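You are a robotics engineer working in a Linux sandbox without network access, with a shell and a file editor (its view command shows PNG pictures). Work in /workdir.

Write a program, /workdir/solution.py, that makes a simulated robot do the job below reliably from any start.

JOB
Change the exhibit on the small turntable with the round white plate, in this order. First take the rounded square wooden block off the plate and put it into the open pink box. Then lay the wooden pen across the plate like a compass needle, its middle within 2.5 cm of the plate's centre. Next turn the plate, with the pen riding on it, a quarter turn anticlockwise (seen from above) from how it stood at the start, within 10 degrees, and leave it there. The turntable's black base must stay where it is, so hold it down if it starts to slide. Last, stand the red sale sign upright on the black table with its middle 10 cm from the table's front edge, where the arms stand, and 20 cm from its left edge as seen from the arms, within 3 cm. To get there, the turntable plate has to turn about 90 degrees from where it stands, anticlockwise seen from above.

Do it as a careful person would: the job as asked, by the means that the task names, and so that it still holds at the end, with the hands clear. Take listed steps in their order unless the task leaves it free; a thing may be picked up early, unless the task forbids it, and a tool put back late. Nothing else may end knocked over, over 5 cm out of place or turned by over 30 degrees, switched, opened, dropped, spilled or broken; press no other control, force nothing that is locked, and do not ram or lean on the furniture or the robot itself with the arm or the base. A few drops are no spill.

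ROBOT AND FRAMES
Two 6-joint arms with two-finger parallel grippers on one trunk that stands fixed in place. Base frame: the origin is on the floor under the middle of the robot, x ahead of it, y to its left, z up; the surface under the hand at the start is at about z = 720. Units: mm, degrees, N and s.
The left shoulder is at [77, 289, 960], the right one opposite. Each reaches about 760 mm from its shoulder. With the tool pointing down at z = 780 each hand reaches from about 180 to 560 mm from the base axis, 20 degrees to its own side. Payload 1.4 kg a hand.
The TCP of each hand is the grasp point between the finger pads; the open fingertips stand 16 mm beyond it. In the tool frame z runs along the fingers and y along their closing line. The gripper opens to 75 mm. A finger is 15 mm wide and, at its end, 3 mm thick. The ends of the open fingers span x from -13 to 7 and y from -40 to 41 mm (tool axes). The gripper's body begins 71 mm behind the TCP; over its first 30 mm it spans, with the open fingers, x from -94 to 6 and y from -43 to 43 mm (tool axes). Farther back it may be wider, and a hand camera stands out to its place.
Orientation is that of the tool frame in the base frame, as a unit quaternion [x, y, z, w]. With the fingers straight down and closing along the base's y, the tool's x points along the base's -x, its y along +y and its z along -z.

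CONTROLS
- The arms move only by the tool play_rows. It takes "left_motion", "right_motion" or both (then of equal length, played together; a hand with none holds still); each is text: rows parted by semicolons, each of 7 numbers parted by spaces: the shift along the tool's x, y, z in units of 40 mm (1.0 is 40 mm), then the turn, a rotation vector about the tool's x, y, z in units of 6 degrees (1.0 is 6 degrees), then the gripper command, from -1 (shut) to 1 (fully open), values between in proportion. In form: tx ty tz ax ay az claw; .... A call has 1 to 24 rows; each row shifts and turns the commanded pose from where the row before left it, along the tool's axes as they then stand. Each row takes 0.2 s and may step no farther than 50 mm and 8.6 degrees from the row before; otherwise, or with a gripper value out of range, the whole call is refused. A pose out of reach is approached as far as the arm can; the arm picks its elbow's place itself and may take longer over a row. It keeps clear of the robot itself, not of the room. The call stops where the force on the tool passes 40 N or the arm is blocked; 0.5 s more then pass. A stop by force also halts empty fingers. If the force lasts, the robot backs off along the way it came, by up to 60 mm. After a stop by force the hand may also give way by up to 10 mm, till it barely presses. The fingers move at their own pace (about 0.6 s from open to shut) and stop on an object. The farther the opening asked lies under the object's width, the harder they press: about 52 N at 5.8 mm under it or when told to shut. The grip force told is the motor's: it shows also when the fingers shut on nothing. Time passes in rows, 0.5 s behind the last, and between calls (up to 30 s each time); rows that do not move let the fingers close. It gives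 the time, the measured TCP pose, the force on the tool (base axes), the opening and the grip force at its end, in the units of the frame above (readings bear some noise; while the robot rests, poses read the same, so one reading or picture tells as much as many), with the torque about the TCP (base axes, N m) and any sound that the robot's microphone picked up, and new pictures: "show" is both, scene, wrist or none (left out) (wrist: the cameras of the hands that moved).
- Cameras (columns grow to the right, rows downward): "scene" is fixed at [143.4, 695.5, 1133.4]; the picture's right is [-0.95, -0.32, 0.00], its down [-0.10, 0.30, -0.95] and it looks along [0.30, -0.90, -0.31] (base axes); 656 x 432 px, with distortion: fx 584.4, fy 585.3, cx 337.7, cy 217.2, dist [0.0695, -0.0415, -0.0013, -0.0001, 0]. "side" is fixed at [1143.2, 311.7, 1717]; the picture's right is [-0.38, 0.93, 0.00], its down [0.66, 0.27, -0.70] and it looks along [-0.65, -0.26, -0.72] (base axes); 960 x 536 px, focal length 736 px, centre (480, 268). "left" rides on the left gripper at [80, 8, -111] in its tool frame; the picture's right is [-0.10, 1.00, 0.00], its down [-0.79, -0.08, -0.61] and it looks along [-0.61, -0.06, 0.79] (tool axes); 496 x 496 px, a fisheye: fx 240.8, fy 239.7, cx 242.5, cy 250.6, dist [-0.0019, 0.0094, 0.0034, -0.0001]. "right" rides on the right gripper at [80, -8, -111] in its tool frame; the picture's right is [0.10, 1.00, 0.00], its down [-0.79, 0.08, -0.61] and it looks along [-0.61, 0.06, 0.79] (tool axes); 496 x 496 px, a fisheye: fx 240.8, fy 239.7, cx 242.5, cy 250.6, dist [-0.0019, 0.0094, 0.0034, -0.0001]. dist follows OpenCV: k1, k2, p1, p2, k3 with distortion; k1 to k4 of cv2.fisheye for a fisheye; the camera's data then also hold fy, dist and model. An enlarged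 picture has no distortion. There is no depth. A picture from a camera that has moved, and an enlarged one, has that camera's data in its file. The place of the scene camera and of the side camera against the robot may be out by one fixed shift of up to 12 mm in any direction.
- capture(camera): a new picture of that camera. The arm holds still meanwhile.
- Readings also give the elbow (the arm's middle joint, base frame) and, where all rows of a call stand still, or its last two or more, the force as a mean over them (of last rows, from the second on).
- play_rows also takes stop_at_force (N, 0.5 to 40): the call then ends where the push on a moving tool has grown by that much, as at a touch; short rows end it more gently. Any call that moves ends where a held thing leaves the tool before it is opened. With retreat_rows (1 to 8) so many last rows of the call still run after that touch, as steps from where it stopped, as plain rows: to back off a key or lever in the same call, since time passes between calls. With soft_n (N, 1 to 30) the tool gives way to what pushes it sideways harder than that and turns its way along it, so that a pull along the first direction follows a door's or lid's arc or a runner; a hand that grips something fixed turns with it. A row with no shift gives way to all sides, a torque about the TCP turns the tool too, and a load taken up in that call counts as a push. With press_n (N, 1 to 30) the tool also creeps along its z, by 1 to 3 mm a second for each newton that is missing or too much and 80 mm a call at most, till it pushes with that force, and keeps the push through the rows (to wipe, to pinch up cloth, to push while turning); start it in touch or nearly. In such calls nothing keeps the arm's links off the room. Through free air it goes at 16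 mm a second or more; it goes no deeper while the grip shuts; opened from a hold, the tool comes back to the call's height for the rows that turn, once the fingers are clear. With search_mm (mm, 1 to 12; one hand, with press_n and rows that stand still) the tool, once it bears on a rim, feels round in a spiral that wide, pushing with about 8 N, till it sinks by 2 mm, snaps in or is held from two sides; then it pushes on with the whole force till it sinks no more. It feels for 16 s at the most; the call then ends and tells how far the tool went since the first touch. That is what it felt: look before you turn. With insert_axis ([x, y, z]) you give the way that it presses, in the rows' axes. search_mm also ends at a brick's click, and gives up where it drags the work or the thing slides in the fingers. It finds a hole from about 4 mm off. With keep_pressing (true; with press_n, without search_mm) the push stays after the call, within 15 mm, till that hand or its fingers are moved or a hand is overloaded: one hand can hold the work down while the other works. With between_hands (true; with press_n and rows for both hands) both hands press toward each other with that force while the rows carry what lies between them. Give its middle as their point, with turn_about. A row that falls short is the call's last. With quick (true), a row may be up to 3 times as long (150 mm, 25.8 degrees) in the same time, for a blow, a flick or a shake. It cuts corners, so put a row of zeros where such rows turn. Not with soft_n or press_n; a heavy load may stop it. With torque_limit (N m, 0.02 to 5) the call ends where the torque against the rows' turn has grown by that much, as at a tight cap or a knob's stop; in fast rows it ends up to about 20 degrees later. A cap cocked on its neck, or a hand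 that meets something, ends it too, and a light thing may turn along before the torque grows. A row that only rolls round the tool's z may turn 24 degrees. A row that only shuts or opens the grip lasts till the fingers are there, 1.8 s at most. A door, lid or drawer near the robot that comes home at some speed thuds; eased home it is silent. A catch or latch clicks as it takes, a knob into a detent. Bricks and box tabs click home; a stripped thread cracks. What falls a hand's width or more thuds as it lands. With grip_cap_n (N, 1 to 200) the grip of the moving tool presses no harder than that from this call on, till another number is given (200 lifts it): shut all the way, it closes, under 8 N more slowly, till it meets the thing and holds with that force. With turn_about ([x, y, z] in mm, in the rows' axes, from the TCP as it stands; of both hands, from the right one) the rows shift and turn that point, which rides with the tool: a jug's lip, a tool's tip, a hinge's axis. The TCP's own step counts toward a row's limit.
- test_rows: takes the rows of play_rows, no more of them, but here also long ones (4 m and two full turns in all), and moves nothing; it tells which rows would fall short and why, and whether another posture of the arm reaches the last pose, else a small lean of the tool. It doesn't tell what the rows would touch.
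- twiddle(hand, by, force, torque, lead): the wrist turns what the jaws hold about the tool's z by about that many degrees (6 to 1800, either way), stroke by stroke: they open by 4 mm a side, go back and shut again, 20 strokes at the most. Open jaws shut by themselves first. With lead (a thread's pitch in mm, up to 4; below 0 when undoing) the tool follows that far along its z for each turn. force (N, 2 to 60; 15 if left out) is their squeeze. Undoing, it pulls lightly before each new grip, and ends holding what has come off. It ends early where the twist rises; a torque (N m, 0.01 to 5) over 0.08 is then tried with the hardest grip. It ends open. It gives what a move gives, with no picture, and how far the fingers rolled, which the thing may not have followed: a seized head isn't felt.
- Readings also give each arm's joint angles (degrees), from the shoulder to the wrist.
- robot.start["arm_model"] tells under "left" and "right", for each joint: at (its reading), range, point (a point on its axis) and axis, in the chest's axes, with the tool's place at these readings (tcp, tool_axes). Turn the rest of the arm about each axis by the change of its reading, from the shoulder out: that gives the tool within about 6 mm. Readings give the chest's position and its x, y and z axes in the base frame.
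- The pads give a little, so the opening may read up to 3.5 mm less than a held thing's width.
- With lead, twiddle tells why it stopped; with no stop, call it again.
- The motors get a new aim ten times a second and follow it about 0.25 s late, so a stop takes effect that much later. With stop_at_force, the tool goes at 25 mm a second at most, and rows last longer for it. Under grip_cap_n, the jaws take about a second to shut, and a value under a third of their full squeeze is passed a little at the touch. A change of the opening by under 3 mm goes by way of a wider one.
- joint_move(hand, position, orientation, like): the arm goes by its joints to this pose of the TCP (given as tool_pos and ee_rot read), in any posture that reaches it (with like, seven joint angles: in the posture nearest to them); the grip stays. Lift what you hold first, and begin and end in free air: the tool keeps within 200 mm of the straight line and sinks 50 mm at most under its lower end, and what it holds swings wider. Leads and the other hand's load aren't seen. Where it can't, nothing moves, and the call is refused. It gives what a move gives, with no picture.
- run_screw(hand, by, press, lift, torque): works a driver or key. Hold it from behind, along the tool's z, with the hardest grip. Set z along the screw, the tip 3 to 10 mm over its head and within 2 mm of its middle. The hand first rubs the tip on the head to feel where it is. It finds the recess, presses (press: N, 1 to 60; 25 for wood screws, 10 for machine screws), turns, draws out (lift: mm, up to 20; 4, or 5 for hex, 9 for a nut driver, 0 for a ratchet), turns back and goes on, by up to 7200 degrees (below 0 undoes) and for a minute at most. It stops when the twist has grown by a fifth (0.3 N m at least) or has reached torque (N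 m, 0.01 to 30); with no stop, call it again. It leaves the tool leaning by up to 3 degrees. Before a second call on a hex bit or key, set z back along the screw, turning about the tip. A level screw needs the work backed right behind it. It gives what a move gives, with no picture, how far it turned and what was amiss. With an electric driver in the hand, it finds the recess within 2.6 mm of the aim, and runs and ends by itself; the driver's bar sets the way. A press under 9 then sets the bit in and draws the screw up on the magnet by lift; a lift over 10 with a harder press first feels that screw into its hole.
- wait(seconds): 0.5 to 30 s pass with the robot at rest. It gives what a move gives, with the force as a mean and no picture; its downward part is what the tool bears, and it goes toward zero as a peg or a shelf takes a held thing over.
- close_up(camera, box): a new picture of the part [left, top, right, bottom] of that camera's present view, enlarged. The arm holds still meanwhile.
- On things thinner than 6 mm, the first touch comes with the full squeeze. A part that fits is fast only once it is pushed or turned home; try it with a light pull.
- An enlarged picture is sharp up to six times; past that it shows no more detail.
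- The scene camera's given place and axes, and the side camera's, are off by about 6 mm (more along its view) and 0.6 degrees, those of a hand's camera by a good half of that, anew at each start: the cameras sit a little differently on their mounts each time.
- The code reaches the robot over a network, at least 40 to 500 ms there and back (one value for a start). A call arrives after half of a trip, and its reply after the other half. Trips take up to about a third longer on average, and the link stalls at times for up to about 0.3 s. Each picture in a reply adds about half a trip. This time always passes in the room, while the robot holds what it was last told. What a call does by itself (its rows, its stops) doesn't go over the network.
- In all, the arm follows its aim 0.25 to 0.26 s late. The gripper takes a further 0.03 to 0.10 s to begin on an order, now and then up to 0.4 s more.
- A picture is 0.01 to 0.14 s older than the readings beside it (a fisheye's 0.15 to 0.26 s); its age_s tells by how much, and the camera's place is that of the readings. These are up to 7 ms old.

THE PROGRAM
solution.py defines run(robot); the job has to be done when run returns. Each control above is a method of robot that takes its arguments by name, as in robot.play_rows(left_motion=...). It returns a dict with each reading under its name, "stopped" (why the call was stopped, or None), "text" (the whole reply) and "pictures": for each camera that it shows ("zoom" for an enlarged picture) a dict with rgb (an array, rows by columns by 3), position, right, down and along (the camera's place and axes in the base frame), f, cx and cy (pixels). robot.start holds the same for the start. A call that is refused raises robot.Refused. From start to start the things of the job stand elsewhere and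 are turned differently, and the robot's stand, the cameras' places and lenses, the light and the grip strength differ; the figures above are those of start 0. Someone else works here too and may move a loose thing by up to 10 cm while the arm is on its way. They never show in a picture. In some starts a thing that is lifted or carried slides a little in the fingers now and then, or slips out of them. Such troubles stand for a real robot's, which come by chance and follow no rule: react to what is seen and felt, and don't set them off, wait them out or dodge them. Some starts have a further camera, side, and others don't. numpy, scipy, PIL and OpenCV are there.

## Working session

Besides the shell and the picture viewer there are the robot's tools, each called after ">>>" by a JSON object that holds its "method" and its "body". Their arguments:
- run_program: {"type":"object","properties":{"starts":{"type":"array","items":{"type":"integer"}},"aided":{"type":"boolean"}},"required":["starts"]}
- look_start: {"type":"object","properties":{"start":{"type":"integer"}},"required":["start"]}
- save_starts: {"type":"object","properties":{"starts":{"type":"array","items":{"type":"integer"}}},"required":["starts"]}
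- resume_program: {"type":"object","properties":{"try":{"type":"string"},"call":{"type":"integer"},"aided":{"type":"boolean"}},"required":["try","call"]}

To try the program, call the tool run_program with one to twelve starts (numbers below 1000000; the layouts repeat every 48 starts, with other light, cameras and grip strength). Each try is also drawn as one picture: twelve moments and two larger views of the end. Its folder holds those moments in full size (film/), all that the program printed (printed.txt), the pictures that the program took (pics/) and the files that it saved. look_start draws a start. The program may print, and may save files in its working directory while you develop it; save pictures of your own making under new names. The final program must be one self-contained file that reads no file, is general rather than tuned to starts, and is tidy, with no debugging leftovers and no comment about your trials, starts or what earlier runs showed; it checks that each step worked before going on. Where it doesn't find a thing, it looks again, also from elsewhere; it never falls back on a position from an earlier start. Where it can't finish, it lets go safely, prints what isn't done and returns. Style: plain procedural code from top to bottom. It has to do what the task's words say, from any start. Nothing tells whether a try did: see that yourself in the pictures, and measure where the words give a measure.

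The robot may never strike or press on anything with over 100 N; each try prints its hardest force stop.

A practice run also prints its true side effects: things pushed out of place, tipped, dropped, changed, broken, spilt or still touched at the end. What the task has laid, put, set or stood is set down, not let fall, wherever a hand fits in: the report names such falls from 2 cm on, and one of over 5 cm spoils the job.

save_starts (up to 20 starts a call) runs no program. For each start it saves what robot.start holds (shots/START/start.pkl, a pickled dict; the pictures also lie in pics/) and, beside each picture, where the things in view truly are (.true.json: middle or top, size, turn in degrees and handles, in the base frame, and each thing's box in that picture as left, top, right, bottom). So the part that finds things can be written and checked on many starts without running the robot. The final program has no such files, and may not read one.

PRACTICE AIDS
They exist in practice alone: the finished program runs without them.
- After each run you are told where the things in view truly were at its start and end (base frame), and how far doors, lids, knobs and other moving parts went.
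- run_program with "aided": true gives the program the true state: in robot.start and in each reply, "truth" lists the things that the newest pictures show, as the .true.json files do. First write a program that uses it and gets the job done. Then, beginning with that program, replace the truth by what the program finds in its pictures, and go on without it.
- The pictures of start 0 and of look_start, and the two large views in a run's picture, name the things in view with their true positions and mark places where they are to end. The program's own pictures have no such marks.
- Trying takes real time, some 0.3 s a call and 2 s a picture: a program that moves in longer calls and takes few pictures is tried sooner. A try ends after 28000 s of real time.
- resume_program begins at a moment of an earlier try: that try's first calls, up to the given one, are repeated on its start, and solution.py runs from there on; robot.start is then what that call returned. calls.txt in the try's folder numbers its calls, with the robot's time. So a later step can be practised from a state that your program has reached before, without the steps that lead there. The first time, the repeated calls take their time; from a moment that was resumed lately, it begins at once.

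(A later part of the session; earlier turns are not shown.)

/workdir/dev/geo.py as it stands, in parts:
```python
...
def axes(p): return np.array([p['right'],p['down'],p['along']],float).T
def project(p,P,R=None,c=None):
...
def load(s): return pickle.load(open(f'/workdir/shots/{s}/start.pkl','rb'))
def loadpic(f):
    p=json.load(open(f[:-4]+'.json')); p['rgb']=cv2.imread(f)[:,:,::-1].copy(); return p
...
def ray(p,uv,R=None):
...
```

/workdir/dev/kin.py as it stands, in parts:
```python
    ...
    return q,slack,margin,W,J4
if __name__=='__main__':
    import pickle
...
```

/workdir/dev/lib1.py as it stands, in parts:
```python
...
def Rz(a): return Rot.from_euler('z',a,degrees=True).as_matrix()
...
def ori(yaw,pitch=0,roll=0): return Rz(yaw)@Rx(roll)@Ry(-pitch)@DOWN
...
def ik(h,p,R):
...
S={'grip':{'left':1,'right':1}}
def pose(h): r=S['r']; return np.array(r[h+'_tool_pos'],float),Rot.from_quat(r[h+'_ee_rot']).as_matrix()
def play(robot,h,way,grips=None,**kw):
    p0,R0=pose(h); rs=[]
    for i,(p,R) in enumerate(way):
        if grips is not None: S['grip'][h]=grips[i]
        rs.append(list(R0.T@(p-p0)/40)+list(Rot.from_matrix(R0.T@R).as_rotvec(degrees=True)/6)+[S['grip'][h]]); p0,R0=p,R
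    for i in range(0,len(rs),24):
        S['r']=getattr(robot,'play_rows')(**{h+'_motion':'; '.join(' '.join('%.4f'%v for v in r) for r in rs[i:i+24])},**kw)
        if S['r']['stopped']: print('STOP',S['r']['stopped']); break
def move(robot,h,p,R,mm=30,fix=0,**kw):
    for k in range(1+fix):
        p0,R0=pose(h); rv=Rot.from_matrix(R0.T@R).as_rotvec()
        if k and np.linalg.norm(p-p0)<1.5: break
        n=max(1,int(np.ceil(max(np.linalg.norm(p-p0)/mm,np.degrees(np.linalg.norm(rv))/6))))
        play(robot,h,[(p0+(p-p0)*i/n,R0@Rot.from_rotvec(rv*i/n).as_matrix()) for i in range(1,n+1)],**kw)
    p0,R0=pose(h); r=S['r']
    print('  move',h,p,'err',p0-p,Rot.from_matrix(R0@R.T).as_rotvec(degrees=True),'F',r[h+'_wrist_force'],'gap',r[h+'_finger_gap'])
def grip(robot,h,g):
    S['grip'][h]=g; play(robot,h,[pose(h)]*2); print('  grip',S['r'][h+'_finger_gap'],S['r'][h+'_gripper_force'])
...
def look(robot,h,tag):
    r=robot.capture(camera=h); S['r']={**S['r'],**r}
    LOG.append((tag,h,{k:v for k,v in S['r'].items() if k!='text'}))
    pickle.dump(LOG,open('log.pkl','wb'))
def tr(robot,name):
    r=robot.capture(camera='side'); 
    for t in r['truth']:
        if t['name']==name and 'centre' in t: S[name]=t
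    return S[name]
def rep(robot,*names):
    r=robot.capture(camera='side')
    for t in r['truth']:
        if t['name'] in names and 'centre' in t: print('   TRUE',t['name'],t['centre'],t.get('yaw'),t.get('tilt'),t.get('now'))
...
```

```bash
cd /workdir; head -52 runs/005_start0/printed.txt | cut -c1-170; ls runs/005_start0; cat > dev/tile.py <<'E'
import sys,pickle,cv2,numpy as np
L=pickle.load(open(sys.argv[1]+'/log.pkl','rb')); tags=sys.argv[2].split(','); ims=[]
for tag,h,r in L:
    if tag in tags:
        im=r['pictures'][h]['rgb'][:,:,::-1].copy(); cv2.putText(im,tag,(5,20),0,0.6,(0,255,255),1); ims.append(im[:400])
while len(ims)%4: ims.append(ims[0]*0)
cv2.imwrite('/workdir/dev/o.png',np.vstack([np.hstack(ims[i:i+4]) for i in range(0,len(ims),4)]))
E
python3 dev/tile.py runs/005_start0 "block hover,block at,block lifted,box hover,pen hover,pen at,pen shut,turn touch"
```

```text
  move left [330. 200. 920.] err [ 0.4 -1.9  0.3] [-0.2  0.4 -0. ] F [2.1, -2.0, 2.2] gap 75.1
  move right [ 350. -230.  920.] err [ 1.8  1.6 -0.4] [0.5 0.4 0. ] F [7.6, -0.9, 1.6] gap 75.1
  move right [430. -60. 860.] err [ 0.4  0.4 -0.7] [-0.1  0.2  0.1] F [-5.0, -2.6, -0.6] gap 75.1
  move right [430. -60. 825.] err [0.2 0.3 0. ] [-0.   0.1  0.1] F [-0.2, 0.0, 2.1] gap 75.1
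  move right [430. -60. 800.] err [0.1 1.4 0.1] [ 0.3 -0.5  0.1] F [0.4, -0.2, 1.8] gap 75.1
  grip 60.8 51.9
   TRUE wooden soap bar [432.0, -60.0, 782.0] -90.0 0 None
   TRUE turntable plate [430.0, -50.0, 758.0] None None 0.1
  move right [430. -60. 835.] err [ -5.1  -2.9 -15.2] [-0.8  1.5 -0.1] F [-1.8, -0.3, -2.2] gap 60.5
   TRUE wooden soap bar [427.0, -63.0, 802.0] -90.0 2 None
   TRUE turntable plate [430.0, -50.0, 758.0] None None 0.2
  best (array([-11.2,  18.5, 142.3,  -5.4,  85.3, -10.2]), np.float64(291.8430717525014), np.float64(32.66163417615181))
  move right [ 357. -353.  835.] err [-0.6  0.1 -0.4] [-0.1  0.  -0.2] F [1.7, -0.4, -0.3] gap 60.5
   TRUE wooden soap bar [360.0, -351.0, 817.0] -180.0 2 None
   TRUE gift box [357.0, -353.0, 746.0] 156.0 0 None
  move right [ 357. -353.  762.] err [-0.8 -0.4 -0.2] [-0.  -0.2 -0.4] F [-3.6, 1.2, 2.3] gap 60.5
   TRUE wooden soap bar [361.0, -352.0, 745.0] -179.0 2 None
   TRUE gift box [357.0, -353.0, 746.0] 156.0 0 None
  grip 60.5 51.8
  move right [ 357. -353.  862.] err [-3.9  1.6 -7.4] [0.3 1.1 0.2] F [1.2, 0.0, -4.2] gap 60.5
  grip 74.5 0.1
   TRUE wooden soap bar [356.0, -352.0, 743.0] -178.0 0 None
   TRUE gift box [357.0, -353.0, 746.0] 156.0 0 None
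  move right [ 330. -280.  930.] err [ 1.5 -1.   4.3] [ 0.4 -1.  -0.1] F [-4.2, -1.9, -2.4] gap 74.5
  move left [476. 128. 841.] err [0.5 0.9 1. ] [-0.1 -0.3 -0. ] F [-2.5, 1.8, 1.3] gap 75.1
  move left [476. 128. 786.] err [-0.7 -0.1 -1.9] [ 0.1  0.  -0.1] F [0.6, -0.5, 0.7] gap 75.1
  move left [476. 128. 761.] err [-0.1 -1.  -0.3] [-0.  -0.1  0.1] F [4.1, -0.5, 0.9] gap 75.1
  grip 6.2 52.1
   TRUE wooden pen [470.0, 132.0, 741.0] -1.0 1 None
  move left [476. 128. 831.] err [ -6.1   2.5 -14.8] [0.8 1.7 0.1] F [0.1, 1.5, -2.1] gap 0.0
   TRUE wooden pen [468.0, 136.0, 741.0] -2.0 0 None
STOP stopped in row 1 (left hand): the held thing left the tool; the commanded pose is now the measured one
  move left [437.5 -52.7 831. ] err [3.6 1.9 1.8] [-0.5 -0.2  0.7] F [-6.8, 8.5, 0.3] gap 0.0
   TRUE wooden pen [468.0, 136.0, 741.0] -2.0 0 None
  move left [437.5 -52.7 803. ] err [-0.2  1.9 -1.5] [ 0.4  0.2 -0.1] F [1.9, -1.7, 1.1] gap 0.0
   TRUE wooden pen [468.0, 136.0, 741.0] -2.0 0 None
  grip 48.6 0.0
  move left [437.5 -52.7 873. ] err [ -1.5   2.7 -14.7] [ 1.2  1.  -0.4] F [-1.1, 0.9, -1.9] gap 48.6
   TRUE wooden pen [468.0, 136.0, 741.0] -2.0 0 None
   TRUE turntable plate [430.0, -50.0, 758.0] None None 0.2
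   TRUE show turntable [411.0, -50.0, 736.0] -90.0 0 None
  grip 0.0 39.7
  move left [454.1  15.7 847.1] err [ 0.1 -0.3  2.5] [-0.1 -0.3  0.6] F [-5.3, 2.4, -2.3] gap 0.0
  move left [454.1  15.7 792.1] err [-1.   0.4 -2. ] [-0.2  0.2 -0.1] F [-1.7, 1.2, 1.6] gap 0.0
772 [452.5  16.4 770.7] [-1.79, 1.26, 1.27]
769 [454.   15.3 770.2] [-0.55, 0.05, 2.29]
766 [453.4  15.5 766.7] [-0.21, -0.33, 2.28]
763 [454.5  15.  765.6] [0.2, -0.62, 3.33]
760 [455.2  14.3 765.4] [-0.85, 0.48, 3.32]
757 [458.1  12.4 765.4] [0.77, -0.51, 4.24]
754 [460.7  11.2 765.2] [1.2, -0.73, 4.83]
751 [462.2  10.5 765.3] [0.48, -0.16, 5.36]
calls.txt
film
film.png
log.pkl
pics
printed.txt
solution.py
```

View /workdir/dev/o.png

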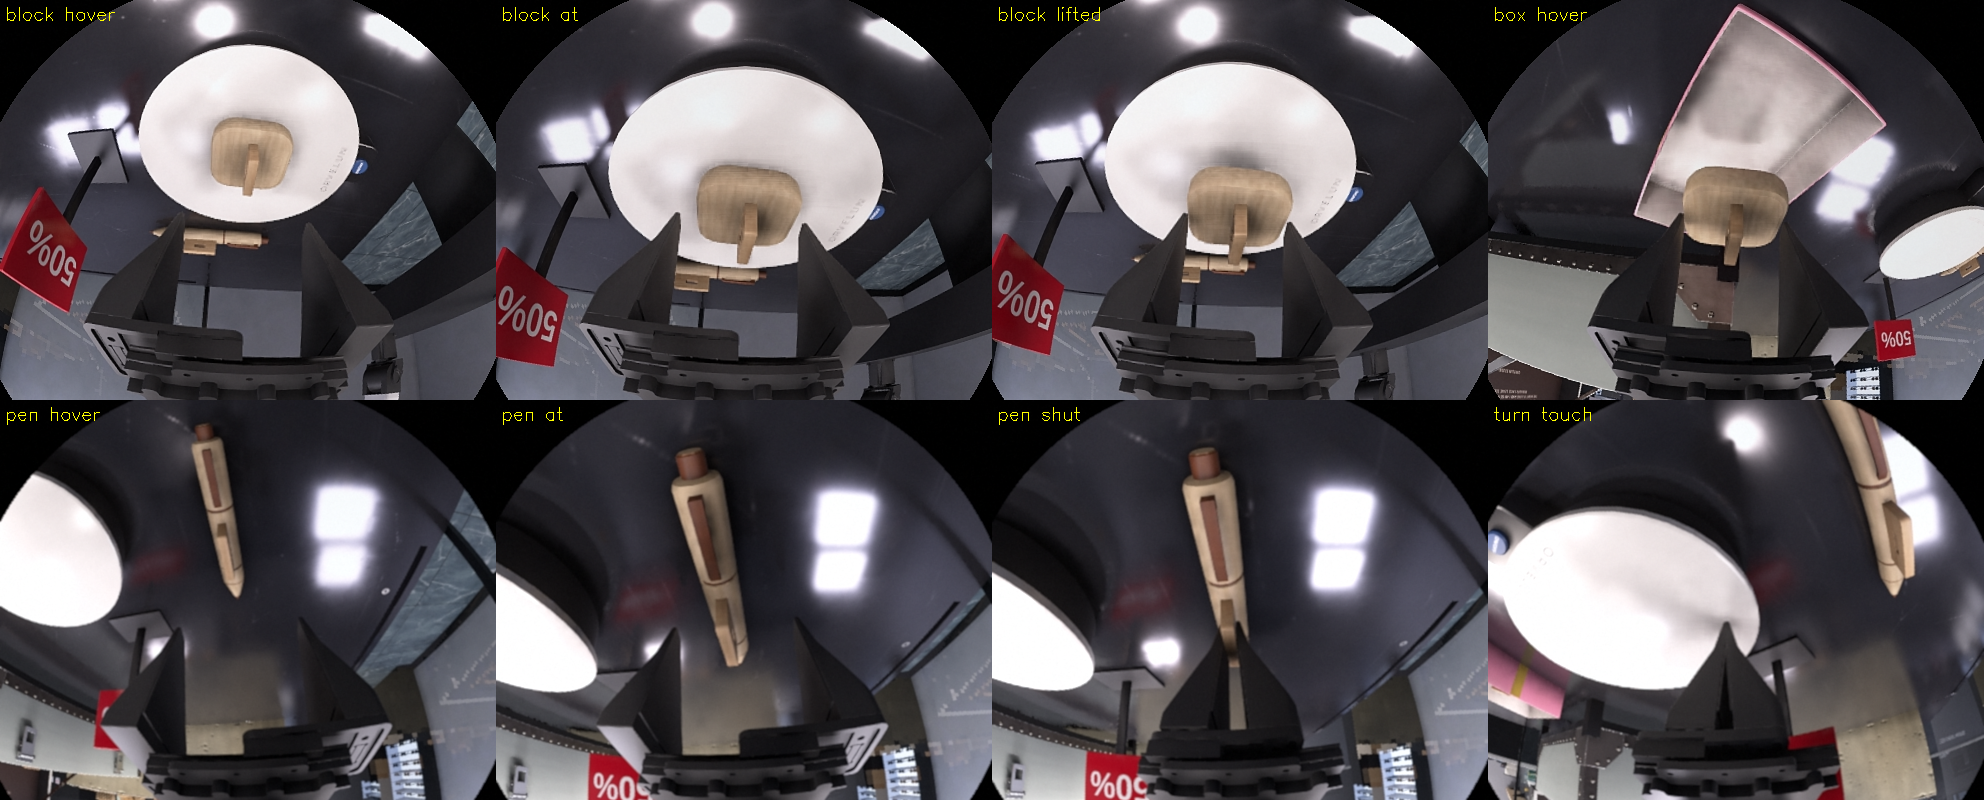

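```bash
cd /workdir; cat > dev/fit0.py <<'E'
import sys; sys.path.insert(0,'/workdir/dev')
from geo import *
from scipy.ndimage import map_coordinates, gaussian_filter1d
np.set_printoptions(precision=1,suppress=True,linewidth=200)
def ring(r,n=48): a=np.arange(n)*2*np.pi/n; return r*np.c_[np.cos(a),np.sin(a)]
def rsq(l,w,r): return np.vstack([ring(r,24)+[i*(l/2-r),j*(w/2-r)] for i in(-1,1) for j in(-1,1)])
def prism(*layers): return np.vstack([np.c_[o,np.full(len(o),z)] for o,z in layers])
def cuboid(x0,x1,w,z0,z1): return np.array([(x,y,z) for x in(x0,x1) for y in(-w/2,w/2) for z in(z0,z1)],float)
def lathe(prof,zc): return np.vstack([np.c_[np.full(16,x),ring(r,16)+[0,zc]] for x,r in prof])
def block(h=17,r=17,ch=3,tl=40,tw=7,H=39): return [prism((rsq(62,62,r),0),(rsq(62,62,r),h-ch),(rsq(62-2*ch,62-2*ch,r-ch),h)),cuboid(-tl/2,tl/2,tw,h,H)]
def pen(a=-78,b=62,t0=-15,t1=35,tw=7,r=10.5): return [lathe([(a,r),(b,r),(86,3)],10.5),lathe([(-92,6),(a,6)],10.5),cuboid(t0,t1,tw,19,41)]
def plate(r=95,t=6): return [prism((ring(r),0),(ring(r),-t))]
def place(V,pos,yaw): return V@Rot.from_euler('z',yaw,degrees=True).as_matrix().T+pos
def outline(parts,c,step=4.):
    mid=np.vstack(parts).mean(0)-c; mid/=np.linalg.norm(mid); u=np.cross(mid,[0.3,0.9,0.1]); u/=np.linalg.norm(u); v=np.cross(mid,u)
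    flat=lambda P: (np.c_[(P-c)@u,(P-c)@v]/((P-c)@mid)[:,None]*1000).astype(np.float32)
    out=[]
    for k,V in enumerate(parts):
        idx=cv2.convexHull(flat(V),returnPoints=False)[:,0]
        for i,j in zip(idx,np.roll(idx,-1)):
            n=max(1,int(np.linalg.norm(V[i]-V[j])/step))
            for t in (np.arange(n)+.5)/n: out.append((k,i,j,t))
    hulls=[cv2.convexHull(flat(V)) for V in parts]
    keep=[]
    for k,i,j,t in out:
        P=parts[k][i]*(1-t)+parts[k][j]*t; f=flat(P[None])[0]
        if all(m==k or cv2.pointPolygonTest(hulls[m],(float(f[0]),float(f[1])),True)<-2 for m in range(len(parts))): keep.append((k,i,j,t))
    return keep
def pts(parts,keep): 
    P=np.array([parts[k][i]*(1-t)+parts[k][j]*t for k,i,j,t in keep]); T=np.array([parts[k][j]-parts[k][i] for k,i,j,t in keep]); return P,T/np.linalg.norm(T,axis=1)[:,None]
def feat(rgb,kind):
    r,g,b=np.moveaxis(rgb.astype(np.float32),2,0)
    if kind=='wood': return np.clip((r-b)/(r+b+40)/0.2,0,1)
    if kind=='white': return np.minimum(np.minimum(r,g),b)/200
    if kind=='table': return -np.clip((g-r)/(g+r+20)/0.1,-1,1)
def search(F,uv,n,L):
    s=np.arange(-L-2,L+2.01,0.5); q=uv[:,None]+n[:,None]*s[None,:,None]
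    pr=map_coordinates(F,[q[...,1],q[...,0]],order=1,mode='nearest'); d=-gaussian_filter1d(pr,2,axis=1,order=1)*2
    k=np.argmax((d*np.exp(-(s/(1.5*L))**2))[:,2:-2],1)+2; i=np.arange(len(k))
    a,b,c=d[i,k-1],d[i,k],d[i,k+1]
    return s[k]+0.25*np.clip((a-c)/np.minimum(a-2*b+c,-1e-9),-1,1),b
def solve(pics,scene,x0,sig,Ls=(20,12,8,5,3,3),mask=None):
    # scene(x,k)-> (R,c,[(parts,kind)])
    x=x0.copy(); Fs={}
    for L in Ls:
        obs=[]
        for k,p in enumerate(pics):
            R,c,things=scene(x,k)
            for m,(parts,kind) in enumerate(things):
                if (k,kind) not in Fs: Fs[k,kind]=feat(p['rgb'],kind)
                keep=outline(parts,c); P,T=pts(parts,keep); uv=project(p,P,R,c); t=project(p,P+T,R,c)-uv
                n=np.c_[t[:,1],-t[:,0]]/np.linalg.norm(t,axis=1)[:,None]
                off,st=search(Fs[k,kind],uv,n,L); H,W=p['rgb'].shape[:2]
                ok=(uv[:,0]>4)&(uv[:,0]<W-5)&(uv[:,1]>4)&(uv[:,1]<H-5)&(st>0.06)
                if p.get('model')=='fisheye': ok&=np.hypot(uv[:,0]-248,uv[:,1]-248)<250
                if mask is not None: ok&=mask(k,uv)
                if ok.sum(): obs.append((k,m,[q for q,o in zip(keep,ok) if o],(uv+n*off[:,None])[ok],n[ok]))
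        def res(x):
            o=[]; sc={k:scene(x,k) for k in range(len(pics))}
            for k,m,keep,tg,n in obs:
                R,c,th=sc[k]; o.append(((project(pics[k],pts(th[m][0],keep)[0],R,c)-tg)*n).sum(1))
            return np.concatenate(o)
        for it in range(2):
            r=res(x); J=np.array([(res(x+np.eye(len(x))[i]*0.01)-r)/0.01 for i in range(len(x))]).T
            for _ in range(5):
                dx=np.zeros(len(x)) if _==0 else dx
                w=1/(1+((r+J@dx)/(L/4))**2)**2/2**2
                dx=np.linalg.solve(J.T@(J*w[:,None])+np.diag(1/sig**2),-J.T@(w*r)-(x-x0)/sig**2)
            x=x+dx
    r=res(x); return x,r,np.sqrt(np.diag(np.linalg.inv(J.T@(J*w[:,None])+np.diag(1/sig**2))))
def overlay(p,R,c,things,k=1):
    im=cv2.resize(p['rgb'][:,:,::-1],None,fx=k,fy=k,interpolation=cv2.INTER_CUBIC)
    for parts,kind in things:
        for V in parts:
            P,_=pts([V],outline([V],c,3))
            for u in project(p,P,R,c): cv2.circle(im,tuple(np.round((u+.5)*k-.5).astype(int)),1,(0,255,0),-1)
    return im
E
cat > dev/dims.py <<'E'
from fit0 import *
D='/workdir/runs/004_start0/pics/'
pics=[loadpic(D+f'00{i}_zoom.png') for i in (2,4,6,3,5)]
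cam=[0,1,2,0,1]
names='h r ch tl tw pr pt a b t0 t1 ptw'.split()
x0=np.r_[[17,17,3,40,7,95,6,-78,62,-15,35,7],np.zeros(18)].astype(float); sig=np.r_[[5]*12,[1,1,1,7,7,7]*2,[3,3,3,7,7,7]].astype(float)
def scene(x,k):
    e=x[12+6*cam[k]:18+6*cam[k]]; p=pics[k]
    R=Rot.from_rotvec(e[:3],degrees=True).as_matrix()@axes(p); c=np.array(p['position'])+e[3:]
    th=[]
    if k<3: th+=[([place(V,[430,-60,762],-90) for V in block(*x[:5])],'wood'),([place(V,[430,-50,762],0) for V in plate(*x[5:7])],'white')]
    if k>=2: th+=[([place(V,[468,128,720],0) for V in pen(*x[7:12])],'wood')]
    return R,c,th
x,r,sd=solve(pics,scene,x0,sig,Ls=(40,30,20,12,8,5,4,4))
print(dict(zip(names,np.round(x,1))),x[12:],sd[:12],np.median(abs(r)))
ims=[overlay(pics[k],*scene(x,k)) for k in range(5)]
cv2.imwrite('/workdir/dev/o.png',np.hstack([ims[0][60:420,150:500],ims[3][40:400],ims[2][136:496,90:]]))
E
cd dev; time python3 dims.py
```

```text
{'h': np.float64(17.8), 'r': np.float64(17.7), 'ch': np.float64(1.3), 'tl': np.float64(38.7), 'tw': np.float64(10.2), 'pr': np.float64(96.1), 'pt': np.float64(0.6), 'a': np.float64(-79.1), 'b': np.float64(60.1), 't0': np.float64(-13.3), 't1': np.float64(32.9), 'ptw': np.float64(8.4)} [ 0.1 -0.1  0.1  2.4  1.5 -6.4 -0.3  0.1  0.1  6.3  6.4 -2.  -1.9  1.8  1.7  7.7 -1.5  4.2] [0.8 0.5 0.9 2.2 0.9 0.1 0.3 0.6 1.2 0.4 0.4 0.7] 0.35008717452729465
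real	0m2.706s
user	0m2.796s
sys	0m0.068s
```

View /workdir/dev/o.png

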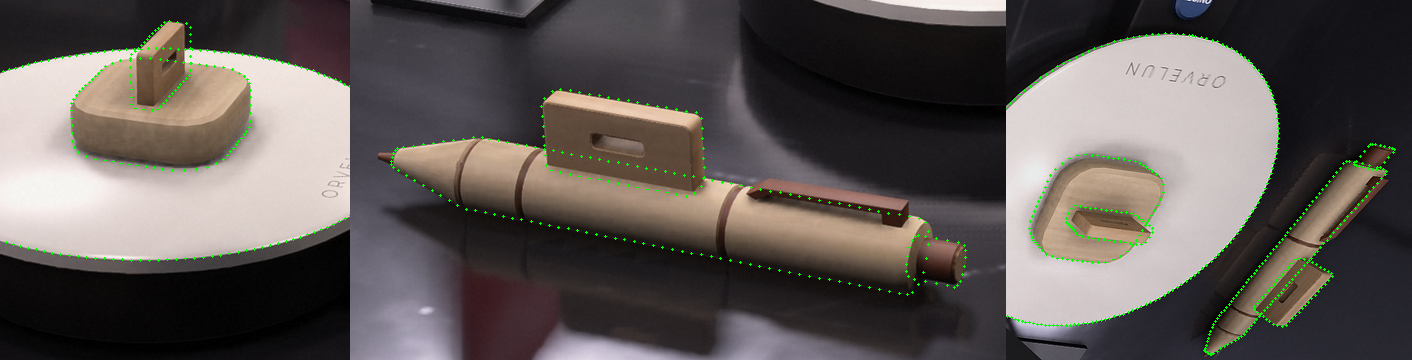

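```bash
cd /workdir/dev; cat > herr.py <<'E'
from fit0 import *
import sys
def boxin(): return [prism((np.array([(i*92,j*52) for i in(-1,1) for j in(-1,1)],float),52))]
BLK=block(18,17.5,2,37,7); PEN=pen(-79,60,-13,33,7); PL=plate(95.5,1)
def edge(a,b): return [np.array([a,b,(np.array(a)+b)/2+[1e-3,1e-3,0]],float)]
def fingers(p,r,h):
    t=np.array(r[h+'_tool_pos']); R=Rot.from_quat(r[h+'_ee_rot']).as_matrix(); g=r[h+'_finger_gap']/2
    m=np.zeros((496,496),np.uint8)
    for s in(-1,1):
        V=np.array([(9,s*(g-3),20),(9,s*(g+7),20),(-12,s*(g-3),20),(9,s*(g+32),-55),(9,s*(g-3),-55),(-94,s*(g-3),-45),(-94,s*(g+25),-45)])
        cv2.fillConvexPoly(m,cv2.convexHull(project(p,V@R.T+t).astype(np.int32)),1)
    m[330:]=1
    return m
def herr(tag,h,r,T,show=False):
    p=r['pictures'][h]; tcp=np.array(r[h+'_tool_pos'])
    th=[([place(V,np.array(T['turntable plate']['centre'])+[0,0,4],0) for V in PL],'white')]
    for n,M,dz,kind in(('wooden soap bar',BLK,19.5,'wood'),('wooden pen',PEN,20.5,'wood'),('gift box',boxin(),26,'white')):
        t=T.get(n)
        if t and 'box' in t and not t['tilt']: th.append(([place(V,np.array(t['centre'])-[0,0,dz],t['yaw']) for V in M],kind))
    m=fingers(p,r,h)
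    def scene(x,k):
        E=Rot.from_rotvec(x[:3],degrees=True).as_matrix()
        return E@axes(p),tcp+x[3:]+E@(np.array(p['position'])-tcp),th
    mask=lambda k,uv: m[np.clip(uv[:,1].astype(int),0,495),np.clip(uv[:,0].astype(int),0,495)]==0
    x,res,sd=solve([p],scene,np.zeros(6),np.array([4,4,4,8,8,8.]),Ls=(25,18,12,8,5,3,3),mask=mask)
    Rt=Rot.from_quat(r[h+'_ee_rot']).as_matrix()
    print('%-13s'%tag,h[0],'rot',x[:3],'t',x[3:],'| tool',Rt.T@x[:3],Rt.T@x[3:],'sd',sd,len(res),np.round(np.median(abs(res)),2))
    return x,overlay(p,*scene(x,0))
if __name__=='__main__':
    L=pickle.load(open(sys.argv[1]+'/log.pkl','rb')); T={}; ims=[]
    for tag,h,r in L:
        for t in T.values(): t.pop('box',None)
        for t in r['truth']:
            if 'centre' in t: T[t['name']]=t
        x,im=herr(tag,h,r,T)
        if tag in sys.argv[2].split(','): ims.append(im[:380])
    cv2.imwrite('/workdir/dev/o.png',np.hstack(ims))
E
python3 herr.py ../runs/005_start0 "block at,pen at,pen lifted"
```

```text
survey        l rot [ 0.8  1.4 -1.3] t [-0.9 -0.7  0.2] | tool [-0.5  1.4  1.4] [ 0.8 -0.7 -0.4] sd [0.6 0.6 1.6 6.7 3.1 4.7] 118 0.09
survey        r rot [-2.4  1.9  0.1] t [ 0.6  0.7 -0.2] | tool [ 2.3  1.9 -0.5] [-0.6  0.7  0.3] sd [0.8 0.7 2.  6.  2.9 5. ] 107 0.09
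block hover   r rot [-2.7  0.8  0.9] t [ 3.6 -2.2 -3. ] | tool [-1.1  2.7 -0.4] [ 3.2 -3.6  1.8] sd [0.4 0.4 2.3 1.1 0.7 0.6] 142 0.11
block low     r rot [-2.8  0.8  0.7] t [ 3.3 -1.6 -2.7] | tool [-1.   2.8 -0.3] [ 2.6 -3.3  1.7] sd [0.4 0.4 2.3 0.8 0.4 0.5] 124 0.16
block at      r rot [-3.   0.7  0.7] t [ 3.3 -2.  -2.5] | tool [-0.9  3.  -0.4] [ 2.9 -3.3  1.4] sd [0.3 0.4 2.2 0.7 0.3 0.4] 119 0.18
block shut    r rot [-3.   0.7  0.7] t [ 3.4 -1.9 -2.4] | tool [-1.   3.  -0.4] [ 2.7 -3.4  1.4] sd [0.3 0.3 2.3 0.7 0.3 0.4] 118 0.16
block lifted  r rot [-2.9  0.9  0.7] t [ 2.6 -1.1 -3.2] | tool [-1.1  2.9 -0.2] [ 2.3 -2.7  2.4] sd [0.4 0.4 2.3 0.9 0.4 0.5] 117 0.16
box hover     r rot [-2.1  3.   0.5] t [1.3 7.1 4.3] | tool [ 1.7  3.  -1.3] [-3.   7.1 -3.4] sd [0.4 0.5 1.4 7.2 3.6 3.8] 110 0.13
box at        r rot [-2.4  3.2  0.8] t [0.5 4.5 7.4] | tool [ 1.8  3.2 -1.7] [-3.6  4.5 -6.5] sd [0.4 0.5 1.6 7.5 6.5 3.4] 93 0.2
box after     r rot [-2.1  3.   0.5] t [1.3 6.6 4.4] | tool [ 1.7  3.  -1.3] [-3.   6.6 -3.5] sd [0.4 0.5 1.4 7.2 2.9 3.5] 124 0.13
pen hover     l rot [ 1.3  0.7 -1.7] t [-1.6  4.2 -2.3] | tool [-0.4  0.7  2.1] [2.4 4.2 1.3] sd [0.7 0.9 2.  6.1 2.4 5.3] 78 0.09
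pen low       l rot [ 1.3  0.5 -0.9] t [-0.3  2.9 -2.9] | tool [-0.8  0.5  1.4] [1.5 2.9 2.5] sd [0.6 0.9 2.2 6.2 3.7 4.4] 70 0.16
pen at        l rot [ 1.3  0.7 -0.6] t [-0.3  2.4 -2.7] | tool [-0.9  0.7  1.1] [1.4 2.4 2.3] sd [0.5 0.9 2.4 6.2 4.4 3.8] 66 0.14
pen shut      l rot [ 1.3  0.7 -0.7] t [-0.5  2.2 -2.7] | tool [-0.9  0.7  1.2] [1.6 2.3 2.2] sd [0.5 0.8 2.4 6.2 4.4 3.7] 67 0.15
pen lifted    l rot [ 1.2  0.7 -1.6] t [-1.5  3.6 -2.9] | tool [-0.5  0.7  1.9] [2.5 3.5 2.2] sd [0.6 0.9 2.  6.1 2.7 4.7] 77 0.09
plate hover   l rot [ 2.1  0.9 -1. ] t [ 0.1  9.9 -2.6] | tool [-1.1  1.6  1.6] [4.  9.4 0.9] sd [0.3 0.4 2.  0.7 0.8 0.4] 135 0.04
plate at      l rot [ 2.1  1.1 -1. ] t [ 0.4 10.  -2.4] | tool [-1.   1.7  1.6] [3.8 9.5 0.9] sd [0.3 0.3 1.8 0.5 0.5 0.3] 125 0.06
plate after   l rot [ 2.1  1.  -1. ] t [ 0.1 10.  -3.5] | tool [-1.1  1.6  1.6] [4.6 9.4 2. ] sd [0.4 0.4 2.2 0.9 1.  0.5] 141 0.06
turn hover    l rot [ 1.4  1.2 -1.3] t [-1.   7.8 -1.5] | tool [-0.2  1.7  1.4] [ 4.9  6.3 -0.2] sd [0.4 0.4 2.2 2.8 1.  1.1] 98 0.09
turn touch    l rot [ 1.5  1.1 -0.9] t [-0.1  9.1 -1. ] | tool [-0.3  1.7  1.1] [ 4.7  7.8 -0.9] sd [0.3 0.3 2.1 2.6 1.3 1. ] 103 0.1
turn end      l rot [1.7 0.4 1.6] t [ 1.3  8.  -1. ] | tool [-1.7  1.2 -1. ] [ 3.1  7.6 -0.1] sd [0.4 0.4 2.4 1.5 2.7 0.6] 101 0.15
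turn after    l rot [1.9 0.7 1.4] t [ 0.6  6.5 -2.5] | tool [-1.6  1.5 -0.9] [3.3 5.9 1.6] sd [0.5 0.5 2.6 1.7 3.1 1.3] 115 0.13
```

View /workdir/dev/o.png

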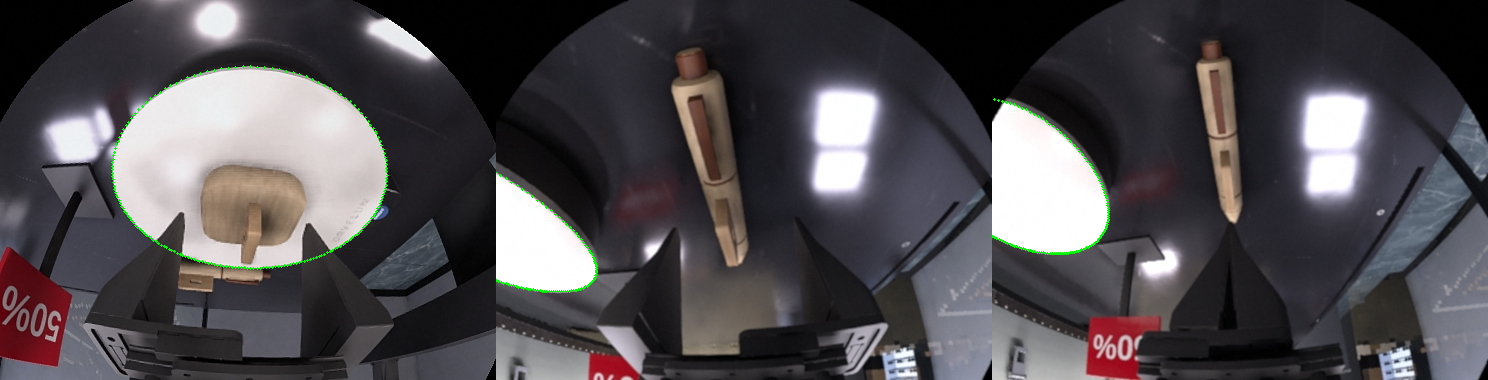

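```bash
cd /workdir; sed -n 38,56p runs/005_start0/calls.txt | cut -c1-150
cat > dev/exp3.py <<'E'
def run(robot):
    S['r']=robot.start; h='left'; up=V(0,0,1); S['grip'][h]=-1
    rep(robot,'wooden pen')
    for i in range(6):
        p,R=pose(h); move(robot,h,p+up*12,R); print(S['r']['text'].split('\n')[0],S['r']['left_gripper_force']); rep(robot,'wooden pen')
    for i in range(2):
        p,R=pose(h); move(robot,h,p+V(0,30,0),R); rep(robot,'wooden pen')
E
cat dev/lib1.py dev/exp3.py > solution.py
```

```text
38 40.0 s play_rows
39 40.4 s capture
40 40.8 s capture
41 42.2 s play_rows
42 43.2 s play_rows
43 44.2 s play_rows
44 44.5 s capture
45 46.1 s play_rows
46 47.1 s play_rows
47 47.4 s capture
48 49.2 s play_rows
49 49.4 s capture
50 49.8 s capture
51 51.8 s play_rows
52 52.1 s capture
53 52.5 s capture
54 53.6 s play_rows
55 55.9 s play_rows
56 56.1 s capture
```

>>> {"method": "resume_program", "body": {"try": "runs/005_start0", "call": 50, "aided": true}}

```text
start 0: the program ran to its end; ended at 62 s after 17 calls; force stops 0; side effects: pen is still touched; soap was dropped, not set down; picture: runs/006_start0/film.png
truly, at the start (base frame, mm): wooden soap bar middle [430.0, -60.0, 782.0], turned -90.0 degrees; gift box top [357.0, -353.0, 724.0], turned 156.0 degrees; wooden pen middle [468.0, 128.0, 741.0], turned 0.0 degrees; show turntable top top [430.0, -50.0, 762.0], turned -90.0 degrees; turntable plate middle [430.0, -50.0, 758.0], turned to 0.0 degrees (shut 0.0, open 360.0); sale sign middle [600.0, -12.0, 805.0], turned -90.0 degrees; display table front strip top [355.0, -300.0, 720.0], turned -90.0 degrees; show turntable middle [411.0, -50.0, 736.0], turned -90.0 degrees; gift box middle [357.0, -353.0, 746.0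], turned 156.0 degrees; turntable key middle [318.0, -50.0, 745.0], slid to -0.0 (shut 0.0, open 3.0); near case latch middle [683.0, -324.0, 888.0], turned to 176.0 degrees (shut 0.0, open 176.0); wooden screwdriver middle [726.0, -445.0, 925.0], turned 180.0 degrees; large wooden spanner middle [737.0, -518.0, 931.0], turned 1.0 degrees
truly, at the end (base frame, mm): wooden soap bar middle [356.0, -352.0, 743.0], turned -178.0 degrees; gift box top [357.0, -353.0, 724.0], turned 156.0 degrees; wooden pen middle [467.0, 196.0, 782.0], turned -2.0 degrees; show turntable top top [430.0, -50.0, 762.0], turned -90.0 degrees; turntable plate middle [430.0, -50.0, 758.0], turned to 0.2 degrees (shut 0.0, open 360.0); sale sign middle [600.0, -12.0, 805.0], turned -90.0 degrees; display table front strip top [355.0, -300.0, 720.0], turned -90.0 degrees; show turntable middle [411.0, -50.0, 736.0], turned -90.0 degrees; gift box middle [357.0, -353.0, 746.0], turned 156.0 degrees; turntable key middle [318.0, -50.0, 745.0], slid to -0.0 (shut 0.0, open 3.0); near case latch middle [683.0, -324.0, 888.0], turned to 176.0 degrees (shut 0.0, open 176.0)
truly, parts that move: turntable plate turns from 0 (shut) to 360 (open) degrees: 0 at the start, 0 to 0.2 on the way, 0.2 at the end; turntable key slides from 0 (shut) to 3 (open) mm: -0 at the start, -0 to -0 on the way, -0 at the end; near case latch turns from 0 (shut) to 176 (open) degrees: 176 at the start, 176 to 176 on the way, 176 at the end; near stay arm turns from -4 (shut) to 175 (open) degrees: -0 at the start, -0 to -0 on the way, -0 at the end
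   TRUE wooden pen [470.0, 132.0, 741.0] -1.0 1 None
  move left [476.9 126.5 773. ] err [ -3.    2.4 -12. ] [0.3 0.8 0.1] F [-0.8, 0.7, -0.8] gap 6.2
clock: 51.4 52.2
   TRUE wooden pen [466.0, 133.0, 741.0] -1.0 1 None
  move left [473.9 128.9 773. ] err [-6.2  2.1 -5.1] [ 0.6  1.3 -0.1] F [0.0, -0.2, -2.3] gap 6.2
clock: 52.9 52.1
   TRUE wooden pen [459.0, 136.0, 748.0] -1.0 2 None
  move left [467.7 131.  779.9] err [-0.4 -0.4  2.2] [-0.  -0.1 -0. ] F [0.9, 0.1, -3.2] gap 6.2
clock: 54.4 52.3
   TRUE wooden pen [459.0, 136.0, 762.0] -1.0 2 None
  move left [467.3 130.6 794.1] err [ 0.4  0.6 -1.2] [0. 0. 0.] F [-0.7, 1.0, -1.8] gap 5.7
clock: 55.9 51.2
   TRUE wooden pen [464.0, 137.0, 754.0] -2.0 10 None
  move left [467.7 131.2 804.9] err [ 1.2 -0.7 -0.5] [0. 0. 0.] F [2.9, -2.6, -3.9] gap 5.7
clock: 57.3 52.1
   TRUE wooden pen [465.0, 136.0, 766.0] -2.0 10 None
  move left [468.9 130.5 816.4] err [-0.8  0.4  0.4] [0.1 0.1 0. ] F [-3.8, 2.0, -2.5] gap 5.7
clock: 58.8 52.2
   TRUE wooden pen [465.0, 136.0, 778.0] -2.0 10 None
  move left [468.1 160.9 816.8] err [ 3.9 -1.3  4.9] [ 0.2 -0.6  0.3] F [7.8, -2.9, -2.1] gap 5.7
   TRUE wooden pen [468.0, 164.0, 783.0] -2.0 11 None
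  move left [472.  189.6 821.7] err [-1.5  2.1 -1.6] [0.1 0.2 0. ] F [4.1, -2.6, -1.7] gap 5.7
   TRUE wooden pen [467.0, 196.0, 782.0] -2.0 11 None
```

```bash
cd /workdir/dev; python3 - <<'E'
from geo import *
np.set_printoptions(precision=0,suppress=True)
def tri(obs):
    A=np.zeros((3,3));b=np.zeros(3)
    for s,cam,uv,off in obs:
        p=load(s)['pictures'][cam]; d=ray(p,uv)[0]; d/=np.linalg.norm(d); M=np.eye(3)-np.outer(d,d); A+=M; b+=M@(p['position']-np.array(off))
    return np.linalg.solve(A,b)
print('case corner',tri([(0,'side',(238,237),(0,0,0)),(1,'side',(1287-960,345),(0,0,0)),(9,'side',(1421-960,930-536),(0,100,0)),(8,'side',(218,789-536),(50,50,0))]))
print('glass post foot',tri([(1,'side',(1724-960,372),(0,0,0)),(9,'side',(1667-960,773-536),(0,100,0)),(8,'side',(724,948-536),(50,50,0))]))
print('glass post top',tri([(0,'side',(781,178),(0,0,0)),(1,'side',(1846-960,136),(0,0,0)),(9,'side',(1741-960,552-536),(0,100,0))]))
print('beam corner',tri([(1,'side',(1256-960,208),(0,0,0)),(9,'side',(1196-960,871-536),(0,0,0)),(8,'side',(274,624-536),(0,0,0))]))
E
cd /workdir; cat > dev/exp4.py <<'E'
def ok(h,p,R,edge,pl,sl0=15):
    q,sl,mg,W,J4=ik(h,p,R); cam=p+R@V(90,0,-122)
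    if sl<sl0 or mg<5: return False
    for P in (W,J4,cam):
        if P[1]>edge[1]-85 and P[0]>edge[0]+250: return False
        if P[0]<200 and P[2]<980: return False
    if np.hypot(*(cam-pl)[:2])<130 and cam[2]<845: return False
    return True
def run(robot):
    S['r']=robot.start
    for t in robot.start['truth']:
        if 'centre' in t: S[t['name']]=t
    pl=V(*S['turntable plate']['centre']); up=V(0,0,1); edge=pl+V(-220,420,0); goal=V(edge[0]+100,edge[1]-200,0)
    move(robot,'right',V(300,-330,980),ori(0,10))
    h='left'
    move(robot,h,V(400,150,980),ori(0,30)); look(robot,h,'survey')
    for attempt in range(3):
        s=tr(robot,'sale sign'); c=V(*s['centre'][:2],858); C=[]
        for yaw in range(-100,101,5):
            psi=(yaw-s['yaw']+90)%180-90
            for pitch in range(0,85,5):
                R=ori(yaw,pitch); p=c-Rz(yaw)@V(10*np.sin(np.radians(pitch)),0,0)
                if ok(h,p,R,edge,pl) and ok(h,p+up*25,R,edge,pl,5): C.append((abs(psi)+pitch*0.3,yaw,pitch,psi))
        _,yaw,pitch,psi=min(C); print('plan',yaw,pitch,psi)
        R=ori(yaw,pitch); a=Rz(yaw)@V(1,0,0); n=R[:,1]; p=c-10*np.sin(np.radians(pitch))*a
        def at(ps): return p+n*25*np.sin(np.radians(ps))+a*50*(1-np.cos(np.radians(ps)))*0
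        p0=at(psi)
        move(robot,h,p0-R[:,2]*70+up*70,R); move(robot,h,p0-R[:,2]*70+up*10,R,fix=1); look(robot,h,'sign hover')
        s2=tr(robot,'sale sign')
        if np.linalg.norm(V(*s2['centre'])-s['centre'])<3: break
        print('MOVED',s['centre'],s2['centre'],s2['yaw'])
    move(robot,h,p0,R,mm=12,fix=2); look(robot,h,'sign at'); rep(robot,'sale sign')
    P0,R0=pose(h); N=12; g0=min(75,50*abs(np.sin(np.radians(psi)))+20)
    play(robot,h,[(P0+(p-p0)*i/N,R0) for i in range(1,N+1)],grips=[(g0+(6-g0)*i/N)/37.5-1 for i in range(1,N+1)])
    rep(robot,'sale sign'); grip(robot,h,-1); look(robot,h,'sign shut'); rep(robot,'sale sign')
    move(robot,h,p+up*22,R,mm=10,fix=1); look(robot,h,'sign lifted'); rep(robot,'sale sign')
    C=[]
    for y2 in range(-120,121,5):
        R2=ori(y2,pitch); p2=goal+up*858-Rz(y2)@V(10*np.sin(np.radians(pitch)),0,0)
        if ok(h,p2,R2,edge,pl): C.append((abs(y2-(yaw-psi)),y2))
    y2=min(C)[1]; print('final yaw',y2); R2=ori(y2,pitch); p2=goal+up*858-Rz(y2)@V(10*np.sin(np.radians(pitch)),0,0)
    mid=V(560,p2[1],880); ym=yaw*.7+y2*.3
    if p[1]<mid[1]-30: move(robot,h,mid,ori(ym,pitch),mm=20); rep(robot,'sale sign')
    move(robot,h,p2+up*22,R2,mm=20,fix=1); look(robot,h,'goal hover'); rep(robot,'sale sign')
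    move(robot,h,p2-up*2,R2,mm=8,fix=1); rep(robot,'sale sign')
    grip(robot,h,1); rep(robot,'sale sign'); move(robot,h,p2+up*70-R2[:,2]*20,R2,mm=20); look(robot,h,'goal after'); rep(robot,'sale sign'); print('goal',goal)
    move(robot,h,p2+up*130,R2); move(robot,h,goal+V(90,0,1000),ori(0,-5)); look(robot,h,'check')
E
cat dev/lib1.py dev/exp4.py > solution.py
```

```text
case corner [ 528. -332.  947.]
glass post foot [488. 380. 728.]
glass post top [ 485.  375. 1247.]
beam corner [ 169. -418.  870.]
```

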